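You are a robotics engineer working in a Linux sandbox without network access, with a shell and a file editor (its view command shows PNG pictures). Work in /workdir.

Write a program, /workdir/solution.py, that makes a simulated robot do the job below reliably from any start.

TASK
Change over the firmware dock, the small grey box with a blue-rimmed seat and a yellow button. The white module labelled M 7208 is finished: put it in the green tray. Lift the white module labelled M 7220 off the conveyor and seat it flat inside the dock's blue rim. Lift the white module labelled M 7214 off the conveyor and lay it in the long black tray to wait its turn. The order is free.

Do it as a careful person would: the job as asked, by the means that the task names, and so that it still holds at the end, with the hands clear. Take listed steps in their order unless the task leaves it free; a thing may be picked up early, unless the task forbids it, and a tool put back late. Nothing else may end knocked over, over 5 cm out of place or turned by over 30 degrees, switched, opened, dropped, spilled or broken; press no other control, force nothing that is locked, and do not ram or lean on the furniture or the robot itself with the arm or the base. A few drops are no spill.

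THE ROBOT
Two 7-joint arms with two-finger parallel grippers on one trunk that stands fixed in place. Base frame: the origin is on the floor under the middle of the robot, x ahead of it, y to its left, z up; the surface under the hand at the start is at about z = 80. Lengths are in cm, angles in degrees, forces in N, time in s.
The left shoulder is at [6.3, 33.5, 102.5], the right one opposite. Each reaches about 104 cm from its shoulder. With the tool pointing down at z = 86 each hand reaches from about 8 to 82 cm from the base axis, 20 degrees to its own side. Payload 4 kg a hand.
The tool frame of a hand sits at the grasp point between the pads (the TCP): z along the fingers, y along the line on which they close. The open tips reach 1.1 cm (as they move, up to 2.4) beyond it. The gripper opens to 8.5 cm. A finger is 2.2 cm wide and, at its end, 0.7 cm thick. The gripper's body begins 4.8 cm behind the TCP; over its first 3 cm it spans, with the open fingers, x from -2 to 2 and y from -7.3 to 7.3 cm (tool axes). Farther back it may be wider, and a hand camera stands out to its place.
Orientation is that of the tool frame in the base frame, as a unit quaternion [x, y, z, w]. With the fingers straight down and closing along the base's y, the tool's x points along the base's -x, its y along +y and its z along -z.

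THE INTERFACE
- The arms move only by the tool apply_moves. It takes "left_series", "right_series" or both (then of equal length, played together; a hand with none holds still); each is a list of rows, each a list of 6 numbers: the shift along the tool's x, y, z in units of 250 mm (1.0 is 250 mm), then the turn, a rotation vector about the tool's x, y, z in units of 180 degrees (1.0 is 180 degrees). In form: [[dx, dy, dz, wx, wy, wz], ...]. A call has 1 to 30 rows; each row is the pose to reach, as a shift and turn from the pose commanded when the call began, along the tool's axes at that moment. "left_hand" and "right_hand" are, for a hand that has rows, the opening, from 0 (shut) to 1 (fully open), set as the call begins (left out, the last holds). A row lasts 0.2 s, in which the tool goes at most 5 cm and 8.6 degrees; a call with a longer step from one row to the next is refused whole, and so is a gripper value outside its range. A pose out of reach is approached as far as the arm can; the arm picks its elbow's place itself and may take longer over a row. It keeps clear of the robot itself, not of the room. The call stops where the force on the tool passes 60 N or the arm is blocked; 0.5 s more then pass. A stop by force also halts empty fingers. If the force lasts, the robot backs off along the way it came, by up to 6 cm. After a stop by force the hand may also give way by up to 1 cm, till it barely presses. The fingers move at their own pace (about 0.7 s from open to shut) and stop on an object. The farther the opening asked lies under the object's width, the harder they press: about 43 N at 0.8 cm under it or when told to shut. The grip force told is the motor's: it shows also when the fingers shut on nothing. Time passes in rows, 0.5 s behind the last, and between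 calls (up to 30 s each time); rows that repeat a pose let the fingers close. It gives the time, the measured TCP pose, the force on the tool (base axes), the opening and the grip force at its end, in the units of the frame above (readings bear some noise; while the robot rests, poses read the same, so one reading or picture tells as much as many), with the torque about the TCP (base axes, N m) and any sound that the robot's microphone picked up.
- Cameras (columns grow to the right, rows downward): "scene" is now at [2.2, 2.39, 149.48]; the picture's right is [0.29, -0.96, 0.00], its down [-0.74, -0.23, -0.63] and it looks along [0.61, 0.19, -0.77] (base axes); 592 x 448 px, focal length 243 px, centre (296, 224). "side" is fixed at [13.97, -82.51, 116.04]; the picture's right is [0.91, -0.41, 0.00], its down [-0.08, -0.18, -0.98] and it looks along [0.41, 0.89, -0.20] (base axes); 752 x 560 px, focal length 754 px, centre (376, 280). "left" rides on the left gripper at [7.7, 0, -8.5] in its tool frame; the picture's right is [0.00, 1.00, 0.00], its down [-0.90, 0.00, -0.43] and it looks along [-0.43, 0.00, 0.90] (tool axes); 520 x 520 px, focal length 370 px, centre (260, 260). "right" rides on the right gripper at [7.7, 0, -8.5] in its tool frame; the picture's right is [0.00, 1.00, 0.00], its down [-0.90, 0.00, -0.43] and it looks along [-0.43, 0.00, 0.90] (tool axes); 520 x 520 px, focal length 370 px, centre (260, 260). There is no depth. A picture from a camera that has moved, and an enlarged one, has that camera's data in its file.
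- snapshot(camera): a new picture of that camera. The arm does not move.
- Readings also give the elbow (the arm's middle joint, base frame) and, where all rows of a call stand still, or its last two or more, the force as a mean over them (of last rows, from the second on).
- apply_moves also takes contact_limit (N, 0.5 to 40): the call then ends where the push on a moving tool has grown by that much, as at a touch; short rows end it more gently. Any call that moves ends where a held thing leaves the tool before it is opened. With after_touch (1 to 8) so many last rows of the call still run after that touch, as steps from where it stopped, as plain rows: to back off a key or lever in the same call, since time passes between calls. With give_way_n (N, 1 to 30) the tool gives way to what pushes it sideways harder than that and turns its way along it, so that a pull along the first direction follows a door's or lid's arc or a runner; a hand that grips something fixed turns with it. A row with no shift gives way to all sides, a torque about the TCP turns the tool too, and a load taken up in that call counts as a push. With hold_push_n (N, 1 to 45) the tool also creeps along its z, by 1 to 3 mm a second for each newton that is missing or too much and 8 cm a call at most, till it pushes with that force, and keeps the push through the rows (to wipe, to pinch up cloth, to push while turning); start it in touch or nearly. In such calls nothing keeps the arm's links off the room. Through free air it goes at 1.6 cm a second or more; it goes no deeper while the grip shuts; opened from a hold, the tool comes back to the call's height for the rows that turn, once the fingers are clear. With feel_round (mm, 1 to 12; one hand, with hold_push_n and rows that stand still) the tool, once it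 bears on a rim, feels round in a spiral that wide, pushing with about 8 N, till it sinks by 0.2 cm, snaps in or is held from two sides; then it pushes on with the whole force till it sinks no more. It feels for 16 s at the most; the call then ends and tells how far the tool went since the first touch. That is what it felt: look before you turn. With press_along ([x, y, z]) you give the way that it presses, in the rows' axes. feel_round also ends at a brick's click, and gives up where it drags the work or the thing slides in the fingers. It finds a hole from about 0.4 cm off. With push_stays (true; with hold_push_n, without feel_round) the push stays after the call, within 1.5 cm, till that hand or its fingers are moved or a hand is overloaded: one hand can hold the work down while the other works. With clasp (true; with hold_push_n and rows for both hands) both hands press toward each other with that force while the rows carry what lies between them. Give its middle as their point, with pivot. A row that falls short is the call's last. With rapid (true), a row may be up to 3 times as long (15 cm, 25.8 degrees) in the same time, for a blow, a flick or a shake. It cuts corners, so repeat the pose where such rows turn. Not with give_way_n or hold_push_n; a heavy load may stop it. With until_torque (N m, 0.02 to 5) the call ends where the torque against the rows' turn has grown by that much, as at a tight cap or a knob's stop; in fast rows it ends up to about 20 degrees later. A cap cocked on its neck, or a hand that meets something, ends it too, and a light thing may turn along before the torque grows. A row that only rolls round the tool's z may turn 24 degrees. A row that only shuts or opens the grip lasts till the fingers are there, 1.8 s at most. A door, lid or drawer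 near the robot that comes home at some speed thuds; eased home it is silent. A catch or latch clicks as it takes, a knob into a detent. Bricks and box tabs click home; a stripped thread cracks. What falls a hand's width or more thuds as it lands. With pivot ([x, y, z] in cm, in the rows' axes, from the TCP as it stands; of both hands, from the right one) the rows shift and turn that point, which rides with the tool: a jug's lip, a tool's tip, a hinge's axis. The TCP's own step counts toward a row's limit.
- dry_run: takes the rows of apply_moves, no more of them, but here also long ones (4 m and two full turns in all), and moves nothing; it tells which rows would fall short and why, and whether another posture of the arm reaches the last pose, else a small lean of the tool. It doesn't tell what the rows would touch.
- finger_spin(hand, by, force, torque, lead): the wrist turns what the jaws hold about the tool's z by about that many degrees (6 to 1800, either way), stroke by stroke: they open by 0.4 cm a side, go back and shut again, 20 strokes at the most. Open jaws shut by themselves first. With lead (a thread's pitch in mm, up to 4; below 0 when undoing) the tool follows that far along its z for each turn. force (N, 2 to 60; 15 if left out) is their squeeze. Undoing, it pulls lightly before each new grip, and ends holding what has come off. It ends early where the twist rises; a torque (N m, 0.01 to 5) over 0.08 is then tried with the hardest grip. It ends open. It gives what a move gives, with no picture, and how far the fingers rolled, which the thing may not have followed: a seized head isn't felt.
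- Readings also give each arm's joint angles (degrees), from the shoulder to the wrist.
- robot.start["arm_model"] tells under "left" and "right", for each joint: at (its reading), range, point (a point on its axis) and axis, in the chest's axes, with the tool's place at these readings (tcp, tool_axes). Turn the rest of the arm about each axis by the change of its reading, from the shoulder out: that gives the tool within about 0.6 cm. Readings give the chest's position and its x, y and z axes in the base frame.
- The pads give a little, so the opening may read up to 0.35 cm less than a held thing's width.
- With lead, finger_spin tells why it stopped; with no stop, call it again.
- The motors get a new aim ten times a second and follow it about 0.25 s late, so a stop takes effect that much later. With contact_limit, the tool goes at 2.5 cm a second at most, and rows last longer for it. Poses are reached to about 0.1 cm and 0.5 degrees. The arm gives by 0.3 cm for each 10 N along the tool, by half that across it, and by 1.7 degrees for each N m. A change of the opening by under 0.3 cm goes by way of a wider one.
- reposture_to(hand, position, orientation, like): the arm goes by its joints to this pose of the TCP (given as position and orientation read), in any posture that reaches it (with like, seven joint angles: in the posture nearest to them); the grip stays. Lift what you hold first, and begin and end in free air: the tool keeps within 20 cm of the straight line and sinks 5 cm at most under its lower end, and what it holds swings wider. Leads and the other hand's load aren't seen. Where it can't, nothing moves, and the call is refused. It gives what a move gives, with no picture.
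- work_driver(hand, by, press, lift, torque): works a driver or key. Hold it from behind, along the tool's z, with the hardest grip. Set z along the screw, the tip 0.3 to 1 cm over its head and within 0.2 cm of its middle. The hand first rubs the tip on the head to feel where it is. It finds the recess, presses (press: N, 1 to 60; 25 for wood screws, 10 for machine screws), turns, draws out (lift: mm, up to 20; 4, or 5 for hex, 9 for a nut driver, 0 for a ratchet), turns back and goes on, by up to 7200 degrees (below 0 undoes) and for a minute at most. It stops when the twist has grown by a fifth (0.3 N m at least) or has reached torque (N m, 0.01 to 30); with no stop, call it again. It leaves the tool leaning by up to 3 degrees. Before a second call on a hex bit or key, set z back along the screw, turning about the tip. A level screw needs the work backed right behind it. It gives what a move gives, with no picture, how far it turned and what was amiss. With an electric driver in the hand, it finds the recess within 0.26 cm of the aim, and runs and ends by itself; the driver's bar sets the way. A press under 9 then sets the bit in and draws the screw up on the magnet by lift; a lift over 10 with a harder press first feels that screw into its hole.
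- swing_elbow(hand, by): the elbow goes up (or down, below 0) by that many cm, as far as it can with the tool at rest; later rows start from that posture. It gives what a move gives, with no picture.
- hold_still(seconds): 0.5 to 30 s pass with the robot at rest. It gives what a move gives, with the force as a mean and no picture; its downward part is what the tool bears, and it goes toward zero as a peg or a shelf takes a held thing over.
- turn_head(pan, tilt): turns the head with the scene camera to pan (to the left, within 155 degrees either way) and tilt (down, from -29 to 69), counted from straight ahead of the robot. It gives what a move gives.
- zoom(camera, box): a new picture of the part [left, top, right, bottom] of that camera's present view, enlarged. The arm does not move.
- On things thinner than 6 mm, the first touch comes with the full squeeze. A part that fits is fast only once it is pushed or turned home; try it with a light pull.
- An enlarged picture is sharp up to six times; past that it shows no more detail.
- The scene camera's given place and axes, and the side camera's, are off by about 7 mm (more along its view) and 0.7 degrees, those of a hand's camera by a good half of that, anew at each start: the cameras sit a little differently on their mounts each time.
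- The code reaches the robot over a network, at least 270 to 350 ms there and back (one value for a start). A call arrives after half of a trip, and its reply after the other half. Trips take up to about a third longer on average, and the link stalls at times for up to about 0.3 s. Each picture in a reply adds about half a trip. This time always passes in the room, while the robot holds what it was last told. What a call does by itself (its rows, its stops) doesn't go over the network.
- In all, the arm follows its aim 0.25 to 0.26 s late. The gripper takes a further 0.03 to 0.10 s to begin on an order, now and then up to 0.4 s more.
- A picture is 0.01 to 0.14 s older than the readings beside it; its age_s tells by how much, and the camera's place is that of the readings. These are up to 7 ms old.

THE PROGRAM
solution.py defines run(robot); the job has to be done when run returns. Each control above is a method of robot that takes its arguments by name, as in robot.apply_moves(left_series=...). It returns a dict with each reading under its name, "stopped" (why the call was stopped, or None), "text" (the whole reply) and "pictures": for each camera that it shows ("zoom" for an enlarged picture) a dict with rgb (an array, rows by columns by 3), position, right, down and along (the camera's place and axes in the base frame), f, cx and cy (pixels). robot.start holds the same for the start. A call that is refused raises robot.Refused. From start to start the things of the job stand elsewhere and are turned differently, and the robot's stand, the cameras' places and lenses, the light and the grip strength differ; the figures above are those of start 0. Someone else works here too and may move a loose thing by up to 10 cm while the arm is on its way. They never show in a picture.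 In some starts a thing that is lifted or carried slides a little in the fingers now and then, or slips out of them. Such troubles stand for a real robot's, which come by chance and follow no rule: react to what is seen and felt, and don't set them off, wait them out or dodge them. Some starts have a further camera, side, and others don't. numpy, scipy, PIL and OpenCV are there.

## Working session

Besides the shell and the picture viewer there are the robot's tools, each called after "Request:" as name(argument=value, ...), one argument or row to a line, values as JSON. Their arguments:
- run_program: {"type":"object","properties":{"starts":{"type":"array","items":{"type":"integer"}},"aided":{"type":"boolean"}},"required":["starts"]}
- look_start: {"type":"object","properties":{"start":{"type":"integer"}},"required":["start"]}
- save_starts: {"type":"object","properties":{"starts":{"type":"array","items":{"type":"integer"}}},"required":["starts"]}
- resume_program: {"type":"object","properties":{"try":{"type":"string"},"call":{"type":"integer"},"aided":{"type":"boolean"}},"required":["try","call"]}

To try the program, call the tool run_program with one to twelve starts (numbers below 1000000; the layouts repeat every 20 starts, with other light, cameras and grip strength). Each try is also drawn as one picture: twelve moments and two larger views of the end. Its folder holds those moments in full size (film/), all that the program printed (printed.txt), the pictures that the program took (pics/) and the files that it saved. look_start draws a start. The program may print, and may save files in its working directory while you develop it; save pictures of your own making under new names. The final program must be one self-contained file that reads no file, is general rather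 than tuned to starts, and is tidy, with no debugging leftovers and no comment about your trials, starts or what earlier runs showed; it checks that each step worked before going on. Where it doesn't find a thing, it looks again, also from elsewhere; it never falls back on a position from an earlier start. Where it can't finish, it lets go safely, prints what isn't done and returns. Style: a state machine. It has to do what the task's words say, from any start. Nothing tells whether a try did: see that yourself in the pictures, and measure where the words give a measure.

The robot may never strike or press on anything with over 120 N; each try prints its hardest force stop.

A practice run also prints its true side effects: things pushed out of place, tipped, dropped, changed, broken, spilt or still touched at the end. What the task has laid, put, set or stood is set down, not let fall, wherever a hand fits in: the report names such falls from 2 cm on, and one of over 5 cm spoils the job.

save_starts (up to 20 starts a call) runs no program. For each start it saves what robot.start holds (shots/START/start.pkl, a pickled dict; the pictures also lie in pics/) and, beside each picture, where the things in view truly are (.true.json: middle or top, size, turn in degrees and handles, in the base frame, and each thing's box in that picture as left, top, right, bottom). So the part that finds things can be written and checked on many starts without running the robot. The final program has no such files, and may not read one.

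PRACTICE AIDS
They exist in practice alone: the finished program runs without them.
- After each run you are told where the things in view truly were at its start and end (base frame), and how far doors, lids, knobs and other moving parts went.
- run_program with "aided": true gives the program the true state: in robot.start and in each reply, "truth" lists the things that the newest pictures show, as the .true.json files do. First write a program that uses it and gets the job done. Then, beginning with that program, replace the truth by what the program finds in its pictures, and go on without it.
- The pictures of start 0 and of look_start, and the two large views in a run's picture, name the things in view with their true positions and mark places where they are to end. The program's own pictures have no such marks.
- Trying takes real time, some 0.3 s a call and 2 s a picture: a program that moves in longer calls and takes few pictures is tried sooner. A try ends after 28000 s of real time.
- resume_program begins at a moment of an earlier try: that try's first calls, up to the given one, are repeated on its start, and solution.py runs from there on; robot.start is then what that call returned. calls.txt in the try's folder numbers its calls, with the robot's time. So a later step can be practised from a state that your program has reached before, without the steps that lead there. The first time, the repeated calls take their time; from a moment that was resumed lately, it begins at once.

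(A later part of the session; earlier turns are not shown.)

```bash
cd /workdir; ls; ls src dev runs; wc -l src/*.py solution.py; cat dev/build.sh; cat src/a_head.py
```

```text
dev
pics
runs
shots
solution.py
src
start0
view
dev:
ba.pkl
ba.py
build.sh
common.py
debug_tail.py
ed.py
fing.py
hv.py
probe_lib.py
reach.py
summ.py
t_face.py
t_face2.py
t_fing.py
t_holder.py
t_plan.py
t_scene.py
t_sil.py
vis.py
vis_old.py

runs:
002_start0
003_start0
003_start7
004_start20
005_start22
005_start29
005_start34
005_start40
006_start41
006_start42
006_start43
006_start44
006_start45
006_start46
006_start47
006_start48
006_start50
006_start51
006_start52
006_start60

src:
a_head.py
b_vision.py
c_plan.py
d_robot.py
e_states.py
   169 src/a_head.py
   425 src/b_vision.py
   322 src/c_plan.py
   133 src/d_robot.py
   475 src/e_states.py
  1591 solution.py
  3115 total
#!/bin/sh
cd /workdir
cat src/a_head.py src/b_vision.py src/c_plan.py src/d_robot.py src/e_states.py > dev/vis.py
cp dev/vis.py solution.py
[ "$1" = final ] || cat dev/debug_tail.py >> solution.py
python -c "import solution" && rm -rf __pycache__ && wc -l solution.py
"""Change over the firmware dock.

M 7208 goes into the green tray, M 7220 into the dock's seat (bar code toward the end that
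the rim's arrow marks) and M 7214 into the long black tray.

The head camera finds things roughly; the hand cameras, calibrated on their own fingers,
measure them and read the labels. A small planner picks the hand and the lean of each
grasp, and sets a module down on the bench for a new grip where one grip cannot do both
ends of the trip. The state machine is the class Changeover at the end of the file.

Lengths are in cm, angles in degrees; a pose is a 4 x 4 matrix in the base frame.
"""
import contextlib
import itertools
from collections import Counter, namedtuple

import cv2
import numpy as np
from scipy.ndimage import map_coordinates
from scipy.optimize import least_squares
from scipy.spatial.transform import Rotation

GOALS = {"7208": "green tray", "7220": "dock", "7214": "black tray"}
TRAYS = ("green tray", "black tray")

# Sizes of the things. A module's x runs from its label to its vents; the dock's x runs from
# the end marked for the bar code to the yellow button.
BENCH_Z = 80.0
BELT_Z = BENCH_Z + 10.0
MODULE = np.array([5.0, 3.1, 1.5])      # half sizes
FACE_Z = 1.55                           # the print, over a module's middle
YELLOW_BUTTON = (9.0, -1.5)             # in the dock's frame

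Holder = namedtuple("Holder", "inner outer lip floor rim foot")
HOLDERS = {                             # half sizes inside and outside, the rim's overhang, heights
    "dock": Holder((5.4, 3.5), (6.7, 4.8), 0.0, BENCH_Z + 2.5, BENCH_Z + 3.5, BENCH_Z + 2.5),
    "green tray": Holder((6.75, 7.0), (7.58, 7.83), 0.4, BENCH_Z + 0.4, BENCH_Z + 2.5, BENCH_Z),
    "black tray": Holder((14.0, 6.25), (14.83, 7.08), 0.4, BENCH_Z + 0.4, BENCH_Z + 2.2, BENCH_Z),
}

# The bench that the dock is bolted to, as boxes in the dock's frame:
# x from, x to, y from, y to, height over the bench.
BENCH_TOP = (-125.0, 60.0, -35.5, 36.0)
BENCH_MIDDLE = (40.0, -5.0)             # in the base frame: where both hands work at ease
BELT = (-51.0, -15.5, 7.5, 50.0)
FURNITURE = {
    "belt": (-53.5, -12.0, 6.5, 70.0, 10.0),
    "conveyor end": (-53.8, -11.7, 6.2, 8.0, 11.9),
    "belt stop": (-51.0, -15.5, 7.4, 10.5, 12.5),
    "left rail": (-53.8, -50.7, 6.5, 70.0, 11.6),
    "right rail": (-15.8, -11.7, 6.5, 70.0, 11.6),
    "tensioner": (-12.0, -9.7, 6.2, 15.0, 9.0),
    "sensor": (-15.8, -11.0, 16.0, 20.5, 14.6),
    "reflector": (-53.5, -50.7, 15.0, 21.0, 15.2),
    "bridge": (-75.0, -5.0, 50.0, 80.0, 26.0),
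    "panel": (-83.5, -56.0, -5.5, 14.0, 10.5),
    "panel display": (-73.5, -57.0, 9.0, 16.0, 12.5),
    "printer": (-70.0, -57.5, 17.0, 38.0, 13.5),
    "scale": (-104.0, -85.0, -6.0, 17.0, 3.0),
    "dock body": (-7.3, 11.3, -6.2, 6.8, 2.5),
    "dock buttons": (7.7, 10.3, -2.8, 3.8, 4.0),
    "board rack": (-6.0, 12.0, 11.0, 38.0, 12.0),
    "reject tray": (13.0, 29.0, -5.0, 19.0, 2.6),
    "test box": (29.5, 70.0, -1.5, 16.0, 9.0),
}
RAISED_FURNITURE = ("belt", "conveyor end", "belt stop", "left rail", "right rail", "tensioner",
                    "sensor", "reflector")  # a tray may reach in under these

# The arms and hands.
SHOULDERS = {"left": np.array([6.3, 33.5, 102.5]), "right": np.array([6.3, -33.5, 102.5])}
FINGERS_DOWN = np.diag([1.0, -1.0, -1.0])
OPEN_WIDTH, RELEASE_WIDTH, SQUEEZE_WIDTH = 8.5, 7.7, 5.0
LIFT = 3.5                              # the straight way up from a grasp, and down to one
WRIST_LENGTH = 30.95                    # wrist to TCP
UPPER_ARM, FOREARM = 42.1, 31.4
REACH = (29.0, 72.0)                    # usable shoulder-to-wrist distance
CAMERA_PLACE, CAMERA_TILT = (7.7, 0.0, -8.5), 25.53
FINGER = (                              # boxes from a pad's tip, and the spacing of their points
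    ((-1.1, 0.0, -1.4), (1.1, 0.7, 0.0), 0.8),
    ((-1.1, 0.0, -4.2), (1.1, 1.35, -1.6), 1.4),
    ((-1.8, 0.0, -6.0), (1.8, 2.4, -4.4), 2.0),
)
HAND_BODY = (                           # likewise, in the tool's frame
    ((-2.0, -7.4, -9.5), (2.0, 7.4, -4.8), 2.5),        # knuckles
    ((-5.4, -1.6, -11.8), (-3.5, 1.6, -8.1), 3.8),      # plug
    ((-3.5, -3.5, -15.0), (3.5, 3.5, -7.5), 3.8),       # body
    ((6.0, -1.8, -11.2), (10.8, 1.8, -7.7), 3.8),       # hand camera
    ((4.0, -4.6, -16.0), (10.9, 4.6, -13.3), 4.7),      # wrist camera
    ((-4.4, -4.4, -35.0), (4.4, 4.4, -15.0), 5.0),      # wrist
)

# The way of working.
SAFE_Z = BENCH_Z + 28.0                 # from here up a hand may swing freely
LOOK_Z = BENCH_Z + 13.0                 # the lowest that the TCP is when a hand looks round
ELBOW_Z = BENCH_Z + 42.0                # an elbow that has sunk under this is raised
TOUCH = 4.0                             # N
HEAD_POSES = ((0.0, 45.0), (-25.0, 52.0), (25.0, 52.0), (0.0, 62.0))
ALL_YAWS = np.arange(0.0, 360.0, 10.0)
AIM_SHIFTS = ((0.0, 0.0), (0.0, 0.0), (0.35, 0.0), (-0.35, 0.0), (0.0, 0.35), (0.0, -0.35))
MOST_VISITS = 20                        # to one state, for one module


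# ---------------------------------------------------------------------------- geometry

def wrap(angle):
    return (angle + 180.0) % 360.0 - 180.0


def pose(position=(0.0, 0.0, 0.0), rotation=np.eye(3)):
    """A pose, or a stack of poses, from positions and rotation matrices."""
    position = np.asarray(position, float)
    shape = np.broadcast_shapes(position.shape[:-1], rotation.shape[:-2])
    result = np.zeros(shape + (4, 4))
    result[..., :3, :3], result[..., :3, 3], result[..., 3, 3] = rotation, position, 1.0
    return result


def turn(order, *angles):
    angles = np.stack(np.broadcast_arrays(*angles), -1)
    rotations = Rotation.from_euler(order, angles.reshape(-1, 3), degrees=True).as_matrix()
    return rotations.reshape(angles.shape + (3,))


def level(x, y, z, yaw=0.0):
    return pose(np.stack(np.broadcast_arrays(x, y, z), -1), turn("ZXY", yaw, 0.0, 0.0))


def nudge(change):
    """The pose of a shift and a rotation vector, given as six numbers."""
    return pose(change[:3], Rotation.from_rotvec(change[3:], degrees=True).as_matrix())


def raised(poses, height):
    return pose((0.0, 0.0, height)) @ poses


def transform(poses, points):
    return points @ np.swapaxes(poses[..., :3, :3], -1, -2) + poses[..., None, :3, 3]


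def yaw_of(poses):
    return np.degrees(np.arctan2(poses[..., 1, 0], poses[..., 0, 0]))


def tilt_of(frame):
    return np.degrees(np.arccos(np.clip(frame[2, 2], -1.0, 1.0)))


def gap(a, b):
    """Distance and angle between two poses."""
    angle = Rotation.from_matrix(a[:3, :3].T @ b[:3, :3]).magnitude()
    return np.linalg.norm(a[:3, 3] - b[:3, 3]), np.degrees(angle)


def corners(low, high):
    return np.array(list(itertools.product(*zip(low, high))), float)


def lattice(low, high, spacing):
    """Points that fill a box, its faces included."""
    return np.column_stack(combinations(*(np.linspace(a, b, int(np.ceil((b - a) / spacing)) + 1)
                                          for a, b in zip(low, high))))


def combinations(*values):
    """Every combination of the values, as one array for each argument."""
    return [grid.ravel() for grid in np.meshgrid(*map(np.asarray, values), indexing="ij")]
```

```bash
cd /workdir; cat src/b_vision.py
```

```text
# ------------------------------------------------------------------------------ vision

class View:
    """A picture together with its camera."""

    def __init__(self, picture, camera=None):
        self.picture = picture
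        self.rgb = np.asarray(picture["rgb"], np.float32)
        self.grey = self.rgb.mean(axis=2)
        axes = np.column_stack([picture[key] for key in ("right", "down", "along")])
        self.camera = pose(picture["position"], axes) if camera is None else camera
        self.lens = np.array([[picture["f"], 0.0, picture["cx"] - 0.5],
                              [0.0, picture["f"], picture["cy"] - 0.5], [0.0, 0.0, 1.0]])
        self.clear = np.ones(self.grey.shape, np.float32)

    def project(self, points, camera=None):
        camera = self.camera if camera is None else camera
        rays = transform(np.linalg.inv(camera), points) @ self.lens.T
        return rays[..., :2] / np.maximum(rays[..., 2:], 0.5)

    def hide(self, frame, low, high):
        """Marks what a box covers as not to be trusted."""
        points = transform(frame, lattice(low, high, np.max(np.subtract(high, low)) / 12.0))
        points = points[transform(np.linalg.inv(self.camera), points)[:, 2] > 1.0]
        if len(points):
            cv2.fillConvexPoly(self.clear, cv2.convexHull(self.project(points).astype(np.int32)), 0.0)

    def homography(self, plane, canvas):
        """Maps the pixels of a canvas, laid on the plane, to those of the picture."""
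        return self.lens @ (np.linalg.inv(self.camera) @ plane)[:3, [0, 1, 3]] @ canvas.to_plane

    def rectify(self, image, plane, canvas):
        depth = (np.linalg.inv(self.camera) @ plane)[2, 3]
        excess = canvas.step * self.lens[0, 0] / max(depth, 1.0)
        if excess > 1.2:
            image = cv2.GaussianBlur(image, (0, 0), min(0.4 * excess, 5.0))
        return cv2.warpPerspective(image, self.homography(plane, canvas), canvas.size,
                                   flags=cv2.INTER_LINEAR | cv2.WARP_INVERSE_MAP)


class Canvas:
    """A grid of pixels on a plane, centred on its origin and seen from above."""

    def __init__(self, half_x, half_y, step):
        columns, rows = int(round(half_x / step)), int(round(half_y / step))
        self.step, self.size = step, (2 * columns + 1, 2 * rows + 1)
        self.to_plane = np.array([[step, 0.0, -columns * step], [0.0, -step, rows * step],
                                  [0.0, 0.0, 1.0]])
        self.x, self.y = np.meshgrid(np.arange(-columns, columns + 1) * step,
                                     np.arange(rows, -rows - 1, -1) * step)

    def rectangle(self, half_x, half_y, x=0.0, y=0.0):
        along = np.clip((half_x - abs(self.x - x)) / self.step + 0.5, 0.0, 1.0)
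        across = np.clip((half_y - abs(self.y - y)) / self.step + 0.5, 0.0, 1.0)
        return (along * across).astype(np.float32)

    def blur(self, image, sigma):
        return cv2.GaussianBlur(image, (0, 0), sigma / self.step)


def sample(image, pixels):
    return map_coordinates(image, [pixels[..., 1], pixels[..., 0]], output=float, order=1)


def correlate(image, kernel, yaw):
    """Slides the square kernel, turned by yaw, over the image."""
    size = kernel.shape[0]
    rotation = cv2.getRotationMatrix2D(((size - 1) / 2, (size - 1) / 2), float(yaw), 1.0)
    return cv2.filter2D(image, -1, cv2.warpAffine(kernel, rotation, (size, size)),
                        borderType=cv2.BORDER_CONSTANT)


def peaks(score_at, yaws, plane, canvas, count=1):
    """The best-scoring poses on a plane, at least 4 cm apart, with their scores."""
    best = np.full(canvas.x.shape, -np.inf)
    best_yaw = np.zeros(canvas.x.shape)
    for yaw in yaws:
        score = score_at(yaw)
        best_yaw[score > best] = yaw
        best = np.maximum(best, score)
    found = []
    for _ in range(count):
        at = np.unravel_index(np.argmax(best), best.shape)
        found.append((plane @ level(canvas.x[at], canvas.y[at], 0.0, best_yaw[at]), best[at]))
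        best[np.hypot(canvas.x - canvas.x[at], canvas.y - canvas.y[at]) < 4.0] = -np.inf
    return found


def edge(start, end, bright, count):
    """Points on a straight edge, each with a neighbour along it and one on its bright side."""
    points = np.linspace(start, end, count)
    along = np.subtract(end, start) / np.linalg.norm(np.subtract(end, start))
    return np.stack([points, points + 0.05 * along, points + 0.05 * np.asarray(bright)])


def silhouette(eye, profile, inset):
    """The edges that bound a rectangular body as the eye sees it, and the way each point faces.

    The profile lists the body's half sizes at a few heights. The points are 0.5 cm apart."""
    edges, facing = [], []
    for axis, side in itertools.product((0, 1), (-1, 1)):
        out, along = side * np.eye(3)[axis], np.eye(3)[1 - axis]
        middle = max((out * half_size[axis] + (0.0, 0.0, height) for half_size, height in profile),
                     key=lambda point: (point - eye) @ out / abs(eye - point)[2])
        half = profile[0][0][1 - axis] - inset
        edges.append(edge(middle - half * along, middle + half * along, -out, int(4 * half)))
        facing += [out] * int(4 * half)
    return np.concatenate(edges, axis=1), np.array(facing)


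def edge_normals(pixels):
    along = pixels[1] - pixels[0]
    normals = along[:, ::-1] * (1.0, -1.0) / np.linalg.norm(along, axis=1, keepdims=True)
    return normals * np.sign(np.sum(normals * (pixels[2] - pixels[0]), axis=1, keepdims=True))


def fit_edges(view, image, pixels_at, start, spread, searches, contrast, further=lambda x: ()):
    """Fits parameters so that the edges pixels_at(parameters) lie on the image's edges,
    and any further residuals are small.

    Returns the parameters, which edge points are in sight and which were found."""
    image = cv2.GaussianBlur(image, (0, 0), 0.8)
    clear = cv2.erode(view.clear, np.ones((5, 5)), borderValue=0)
    x = np.array(start, float)
    for search in searches:
        pixels = pixels_at(x)
        normals = edge_normals(pixels)
        offsets = np.arange(-search, search + 0.1, 0.25)
        lines = pixels[0][:, None] + offsets[:, None] * normals[:, None]
        rise = sample(image, lines + normals[:, None]) - sample(image, lines - normals[:, None])
        rise *= sample(clear, lines) > 0.99
        pick = np.argmax(rise * np.exp(-0.5 * (offsets / search) ** 2), axis=1)
        weights = np.maximum(rise, 0.0) ** 2 * (abs(offsets - offsets[pick, None]) <= 1.5)
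        targets = np.einsum("nk,nkd->nd", weights, lines) / (weights.sum(1)[:, None] + 1e-9)
        strong = rise[np.arange(len(pick)), pick] > contrast

        def misses(parameters):
            return np.sum((pixels_at(parameters)[0] - targets) * normals, axis=1)

        def residuals(parameters):
            scaled = misses(parameters)[strong] / max(0.7, search / 5.0)
            return np.r_[np.sign(scaled) * np.sqrt(np.log1p(scaled ** 2)),
                         parameters / spread, further(parameters)]

        x = least_squares(residuals, x, x_scale="jac", max_nfev=25, ftol=1e-5).x
    in_sight = sample(clear, pixels_at(x)[0]) > 0.99
    return x, in_sight, in_sight & strong & (abs(misses(x)) < 2.0)


def nominal_mount():
    sine, cosine = np.sin(np.radians(CAMERA_TILT)), np.cos(np.radians(CAMERA_TILT))
    return pose(CAMERA_PLACE, np.array([[0.0, -cosine, -sine], [1.0, 0.0, 0.0],
                                        [0.0, -sine, cosine]]))


def calibrate_mount(picture, width):
    """How a hand camera really sits, from the pads of its open fingers.

    Returns the correction to the camera's pose and the share of pad edges that it explains."""
    view = View(picture, nominal_mount())
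    edges = []
    for side in (-1.0, 1.0):
        face, near, far = (side * (width / 2 + depth) for depth in (0.0, 0.17, 0.7))
        edges += [edge((1.1, near, -2.5), (1.1, near, 0.5), (0, side, 0), 12),
                  edge((1.1, far, -2.5), (1.1, far, -0.4), (0, -side, 0), 10),
                  edge((1.1, near + side * 0.1, -2.68), (1.1, far - side * 0.1, -2.68), (0, 0, 1), 5),
                  edge((-1.1, face, -2.4), (-1.1, face, 0.5), (-1, 0, 0), 12),
                  edge((-0.6, face, 1.06), (0.6, face, 1.06), (0, 0, 1), 12)]
    edges = np.concatenate(edges, axis=1)
    image = 16.0 * np.sqrt(view.grey)
    smooth = cv2.GaussianBlur(image, (0, 0), 1.5)
    normals = edge_normals(view.project(edges))
    shifts = np.column_stack(combinations(*[np.arange(-1.7, 1.71, 0.1)] * 3))
    pixels = view.project(edges[0], view.camera @ pose(shifts))
    rise = sample(smooth, pixels + 2.5 * normals) - sample(smooth, pixels - 2.5 * normals)
    shift = shifts[np.argmax(np.tanh(rise / 25.0).sum(axis=1))]
    change, _, found = fit_edges(view, image, lambda x: view.project(edges, view.camera @ nudge(x)),
                                 np.r_[shift, 0, 0, 0], np.repeat([0.6, 0.25], 3), (4, 3, 2), 6.0)
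    return nudge(change), found.mean()


def tint(view, name):
    """An image that is near 0 on the bench and above 0.5 where it has the holder's colour."""
    bright = view.grey >= np.percentile(view.grey[view.clear > 0], 55) if view.clear.any() else True
    bench = np.median(view.rgb[bright & (view.clear == view.clear.max())], axis=0)
    red, green, blue = np.moveaxis(view.rgb / bench * min(bench.mean() / 150.0, 1.0), 2, 0)
    grey = (red + green + blue) / 3.0
    if name == "dock":
        return 2.0 * (blue - red) / (grey + 0.15) * (green > (red + blue) / 2 - 0.04)
    if name == "green tray":
        return 1.5 * (green - np.maximum(red, blue)) / (grey + 0.15)
    return (1.0 - grey) * (np.ptp(view.rgb, axis=2) < 40.0)


def dock_guesses(view, image, plane, half_size):
    """Rough poses of a blue rim with a yellow button beside it."""
    holder = HOLDERS["dock"]
    canvas, patch = Canvas(*half_size, 0.4), Canvas(12.0, 12.0, 0.4)
    plane = raised(plane, holder.rim - plane[2, 3])
    blue = view.rectify(np.clip((image - 0.15) / 0.35, 0.0, 1.0), plane, canvas)
    yellow = np.clip((view.rgb[..., :2].min(axis=2) - view.rgb[..., 2] - 30.0) / 60.0, 0.0, 1.0)
    yellow = cv2.dilate(view.rectify(yellow, plane, canvas), np.ones((3, 3)))
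    ring = patch.rectangle(*holder.outer) - patch.rectangle(*holder.inner)
    others = patch.rectangle(*np.add(holder.outer, 2.5)) - patch.rectangle(*np.add(holder.outer, 1.0))
    others += patch.rectangle(3.5, 1.6)
    button = patch.rectangle(0.8, 0.8, *YELLOW_BUTTON)
    rim = ring / ring.sum() - others / others.sum()

    def score_at(yaw):
        return correlate(blue, rim, yaw) * (0.3 + 0.7 * correlate(yellow, button / button.sum(), yaw))

    return [raised(found, -holder.rim)
            for found, score in peaks(score_at, np.arange(0, 360, 6), plane, canvas) if score > 0.2]


def tray_guesses(view, image, holder, plane, half_size):
    """Rough poses of a tray of known size, of which a part may be hidden or lie in shadow."""
    canvas, patch = Canvas(*half_size, 0.4), Canvas(19.0, 19.0, 0.4)
    height = (holder.rim + holder.foot) / 2
    plane = raised(plane, height - plane[2, 3])
    inside = patch.rectangle(*holder.outer)
    border = patch.rectangle(*np.add(holder.outer, 2.0)) - inside
    remoteness = 0.04 * np.hypot(canvas.x / half_size[0], canvas.y / half_size[1])
    guesses = []
    for threshold in (0.35, 0.58):
        evidence = view.rectify(np.clip((image - threshold) / 0.1, -1.0, 1.0) * view.clear, plane, canvas)
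        tray, bench = np.maximum(evidence, 0.0), np.maximum(-evidence, 0.0)

        def score_at(yaw):
            match = correlate(tray, inside - 0.7 * border, yaw) - correlate(bench, inside, yaw)
            return match / inside.sum() - remoteness - 1e-4 * abs(yaw)

        guesses += [raised(found, -height) for found, score in
                    peaks(score_at, np.arange(-90, 90, 3), plane, canvas, 2) if score > 0.12]
    return guesses


# A holder's pose, the length of outline found on its ends and on its sides, and the length missed.
Sighting = namedtuple("Sighting", "pose ends sides missed")


def fit_outline(view, image, holder, guess, play):
    """Refines a holder's pose, known to about `play` cm, on its outline."""
    eye = (np.linalg.inv(guess) @ view.camera)[:3, 3]
    profile = ((holder.outer, holder.rim), (np.subtract(holder.outer, holder.lip), holder.foot))
    edges, facing = silhouette(eye, profile, 1.2)

    def moved(x):
        return guess @ level(x[0], x[1], 0.0, x[2])

    search = play * view.lens[0, 0] / np.linalg.norm(eye - (0.0, 0.0, holder.rim))
    change, in_sight, found = fit_edges(
        view, image, lambda x: view.project(transform(moved(x), edges)), np.zeros(3),
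        np.array([play, play, 5.0 * play]), np.geomspace(max(search, 3.0), 3.0, 4), 0.04)
    return Sighting(moved(change), *(0.5 * found @ abs(facing[:, :2])), 0.5 * np.sum(in_sight & ~found))


def find_holder(view, name, around, half_size, known):
    """The holder's best sighting near a pose, or None. Where it was known to be is preferred."""
    holder, image = HOLDERS[name], tint(view, name)
    guesses = (dock_guesses(view, image, around, half_size) if name == "dock"
               else tray_guesses(view, image, holder, around, half_size))
    guesses += [] if known is None else [known]
    symmetry = 90.0 if np.ptp(holder.outer) < 1.0 else 180.0
    if symmetry == 90.0:
        guesses += [guess @ level(0.0, 0.0, 0.0, 90.0) for guess in guesses]

    def score(sighting):
        outline = sighting.ends + sighting.sides - 0.6 * sighting.missed
        if known is None:
            return outline
        turned = abs((yaw_of(sighting.pose) - yaw_of(known) + symmetry / 2) % symmetry - symmetry / 2)
        return outline + 4.0 * np.exp(-gap(known, sighting.pose)[0] / 2.0) - 0.15 * turned

    best = max((fit_outline(view, image, holder, guess, 1.3) for guess in guesses), key=score, default=None)
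    return best if best is not None and score(best) > 10.0 else None


class Face:
    """The print on a module's top: finds it in a picture, measures its pose and reads it."""

    FINE = Canvas(4.6, 2.6, 0.025)
    TOP = pose((0.0, 0.0, FACE_Z))
    FREE = np.array([2.0, 2.0, 4.0, 12.0, 12.0, 15.0])      # how far a fit may shift and turn
    FLAT = np.array([2.0, 2.0, 0.02, 0.1, 0.1, 15.0])
    BEVEL = ((MODULE[:2], -0.37), (MODULE[:2] - 0.35, -0.03))
    STROKES = {                         # each character as one line on a grid of 0 to 9
        "M": "00 09 40 50 99 90",
        "0": "40 11 04 05 18 49 59 88 95 94 81 50 40",
        "1": "07 59 50 00 90",
        "2": "07 28 49 79 97 85 22 01 00 90",
        "4": "70 79 69 03 02 92",
        "7": "09 99 66 43 40",
        "8": "45 16 07 29 79 97 86 55 83 92 70 20 02 13 45",
    }

    def __init__(self):
        fine = self.FINE
        common = 0.27 * fine.rectangle(1.95, 0.175, -1.8, 1.235)        # RADIO MODULE
        common += 0.40 * fine.rectangle(1.57, 0.44, -1.8, 0.18)         # bar code
        common += 0.20 * fine.rectangle(1.16, 0.11, -1.8, -0.42)        # its digits
        common += sum(0.30 * fine.rectangle(0.08, 1.7, 1.8 + 0.45 * k) for k in range(6))
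        common += self.glyph("M", -2.99, 0.26)
        self.prints = {label: common + sum(self.glyph(digit, -2.06 + 0.525 * k, 0.165)
                                           for k, digit in enumerate(label)) for label in GOALS}
        self.blank = np.mean(list(self.prints.values()), axis=0)

    def glyph(self, character, x, half_width):
        line = np.array([list(point) for point in self.STROKES[character].split()], float)
        line = (line / 4.5 - 1.0) * (half_width, 0.27) + (x, -1.165)
        pixels = cv2.perspectiveTransform(line[None], np.linalg.inv(self.FINE.to_plane))
        sheet = np.zeros(self.FINE.x.shape, np.uint8)
        cv2.polylines(sheet, np.round(8 * pixels).astype(np.int32), False, 255, 4, cv2.LINE_AA, 3)
        return sheet.astype(np.float32) * (0.75 / 255)

    def template(self, canvas, sigma, image=None):
        image = self.FINE.blur(self.blank if image is None else image, sigma)
        return cv2.warpPerspective(image, np.linalg.inv(self.FINE.to_plane) @ canvas.to_plane,
                                   canvas.size, flags=cv2.INTER_LINEAR | cv2.WARP_INVERSE_MAP)

    @staticmethod
    def ink(view, plane, canvas):
        """How much darker than its white surroundings each spot is, and where it is white."""
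        grey = view.rectify(view.grey, plane, canvas)
        size = 2 * int(0.65 / canvas.step) + 1
        white = cv2.morphologyEx(grey, cv2.MORPH_CLOSE,
                                 cv2.getStructuringElement(cv2.MORPH_ELLIPSE, (size, size)))
        bright = np.clip((white - 110.0) / 40.0, 0.0, 1.0)
        return bright * (1.0 - grey / np.maximum(white, 1.0)), bright

    def candidates(self, view, plane, half_size, yaws, count):
        """Rough poses of faces that lie in the plane."""
        canvas, patch = Canvas(half_size + 5.5, half_size + 5.5, 0.16), Canvas(5.4, 5.4, 0.16)
        ink, bright = self.ink(view, plane, canvas)
        ink = canvas.blur(ink + 0.1 * (1.0 - bright), 0.2)
        area = patch.rectangle(4.4, 2.4)
        area /= area.sum()
        template = self.template(patch, 0.2)
        template = area * (template - np.sum(area * template))
        template /= np.sqrt(np.sum(template ** 2 / np.maximum(area, 1e-9)))

        def score_at(yaw):
            variance = correlate(ink ** 2, area, yaw) - correlate(ink, area, yaw) ** 2
            return correlate(ink, template, yaw) / np.sqrt(np.maximum(variance, 0.0) + 4e-4)

        return [face for face, score in peaks(score_at, yaws, plane, canvas, count) if score > 0.4]

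    def comparison(self, view, face, sigma):
        """A function that gives the picture's difference from the print, for poses near this one.

        None if too little of the face is white. The vents may be paler than the label."""
        step = sigma / 3.0 + 0.02
        canvas, patch = Canvas(6.5, 4.5, step), Canvas(4.4, 2.2, 1.5 * step)
        ink, bright = self.ink(view, face, canvas)
        ink = canvas.blur(ink, sigma)
        points = np.dstack([patch.x, patch.y, 0.0 * patch.x]).reshape(-1, 3)
        to_canvas = np.linalg.inv(view.homography(face, canvas))

        def read(image, place):
            pixels = view.project(transform(place, points))
            return sample(image, cv2.perspectiveTransform(pixels[None], to_canvas)[0])

        def normalised(values):
            values = values[usable] - values[usable].mean()
            return values / (np.linalg.norm(values) + 1e-6)

        usable, vents = read(canvas.blur(bright, 0.2), face) > 0.9, points[:, 0] > 1.0
        if usable.mean() < 0.55:
            return None
        template, seen = self.template(patch, sigma).ravel(), read(ink, face)
        gains = [np.std(seen[part]) / np.std(template[part]) if part.sum() > 30 else 1.0
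                 for part in (usable & vents, usable & ~vents)]
        template = normalised(np.where(vents, np.clip(gains[0] / (gains[1] + 1e-6), 0.1, 1.5), 1.0) * template)
        return lambda place: normalised(read(ink, place)) - template

    def fit(self, view, face, spread):
        """Refines a face's pose on the print and on the module's outline; spread tells how far
        it may shift and turn in its own axes. Returns the pose and the correlation with the print."""
        change, match = np.zeros(6), 0.0
        for sigma, play, contrast in ((0.3, 0.3, np.inf), (0.22, 1.0, 5.0), (0.16, 0.4, 5.0), (0.1, 0.15, 5.0)):
            difference = self.comparison(view, face @ nudge(change), sigma)
            if difference is None:
                return face, 0.0
            eye = (np.linalg.inv(face @ nudge(change)) @ view.camera)[:3, 3]
            edges, facing = silhouette(eye, self.BEVEL, 0.7)
            edges = edges[:, np.sum((eye - edges[0]) * facing, axis=1) < 0.5]
            change, _, _ = fit_edges(
                view, view.grey, lambda x: view.project(transform(face @ nudge(x), edges)), change,
                spread, [max(play * view.lens[0, 0] / np.linalg.norm(eye), 3.0)], contrast,
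                lambda x: 25.0 * difference(face @ nudge(x)))
            match = 1.0 - 0.5 * np.sum(difference(face @ nudge(change)) ** 2)
        return face @ nudge(change), match

    def read(self, view, module):
        """The label that the digits match clearly best, or None."""
        canvas = Canvas(0.85, 0.52, 0.025)
        digits = level(-0.74, -1.165, 0.0)
        grey = canvas.blur(view.rectify(view.grey, module @ self.TOP @ digits, canvas), 0.03)
        shifted = Canvas(0.58, 0.4, 0.025)
        shifted.to_plane[:2, 2] += digits[:2, 3]
        scores = {label: max(cv2.matchTemplate(-grey, self.template(shifted, sigma, image),
                                               cv2.TM_CCOEFF_NORMED).max() for sigma in (0.04, 0.07))
                  for label, image in self.prints.items()}
        best, second = sorted(scores, key=scores.get, reverse=True)[:2]
        return best if scores[best] > 0.6 and scores[best] - scores[second] > 0.08 else None

    def find(self, view, plane, half_size, yaws, count):
        """The poses of modules whose middles lie near the plane, the best match first."""
        fits = [self.fit(view, face, self.FREE)
                for face in self.candidates(view, plane @ self.TOP, half_size, yaws, count)]
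        modules = []
        for face, match in sorted(fits, key=lambda fit: -fit[1]):
            module = face @ np.linalg.inv(self.TOP)
            if match > 0.75 and all(gap(module, other)[0] > 5.5 for other in modules):
                modules.append(module)
        return modules

    def laid_on(self, view, module, floor):
        """The module's pose given that it lies flat at that height, if it looks so."""
        eye, face = view.camera[:3, 3], (module @ self.TOP)[:3, 3]
        stretch = (floor + MODULE[2] + FACE_Z - eye[2]) / (face[2] - eye[2])
        if abs(stretch - 1.0) > 0.03 or tilt_of(module) > 5.0 + 0.05 * np.linalg.norm(face - eye):
            return module
        face, match = self.fit(view, level(*(eye + stretch * (face - eye)), yaw_of(module)), self.FLAT)
        return level(*face[:2, 3], floor + MODULE[2], yaw_of(face)) if match > 0.72 else module
```

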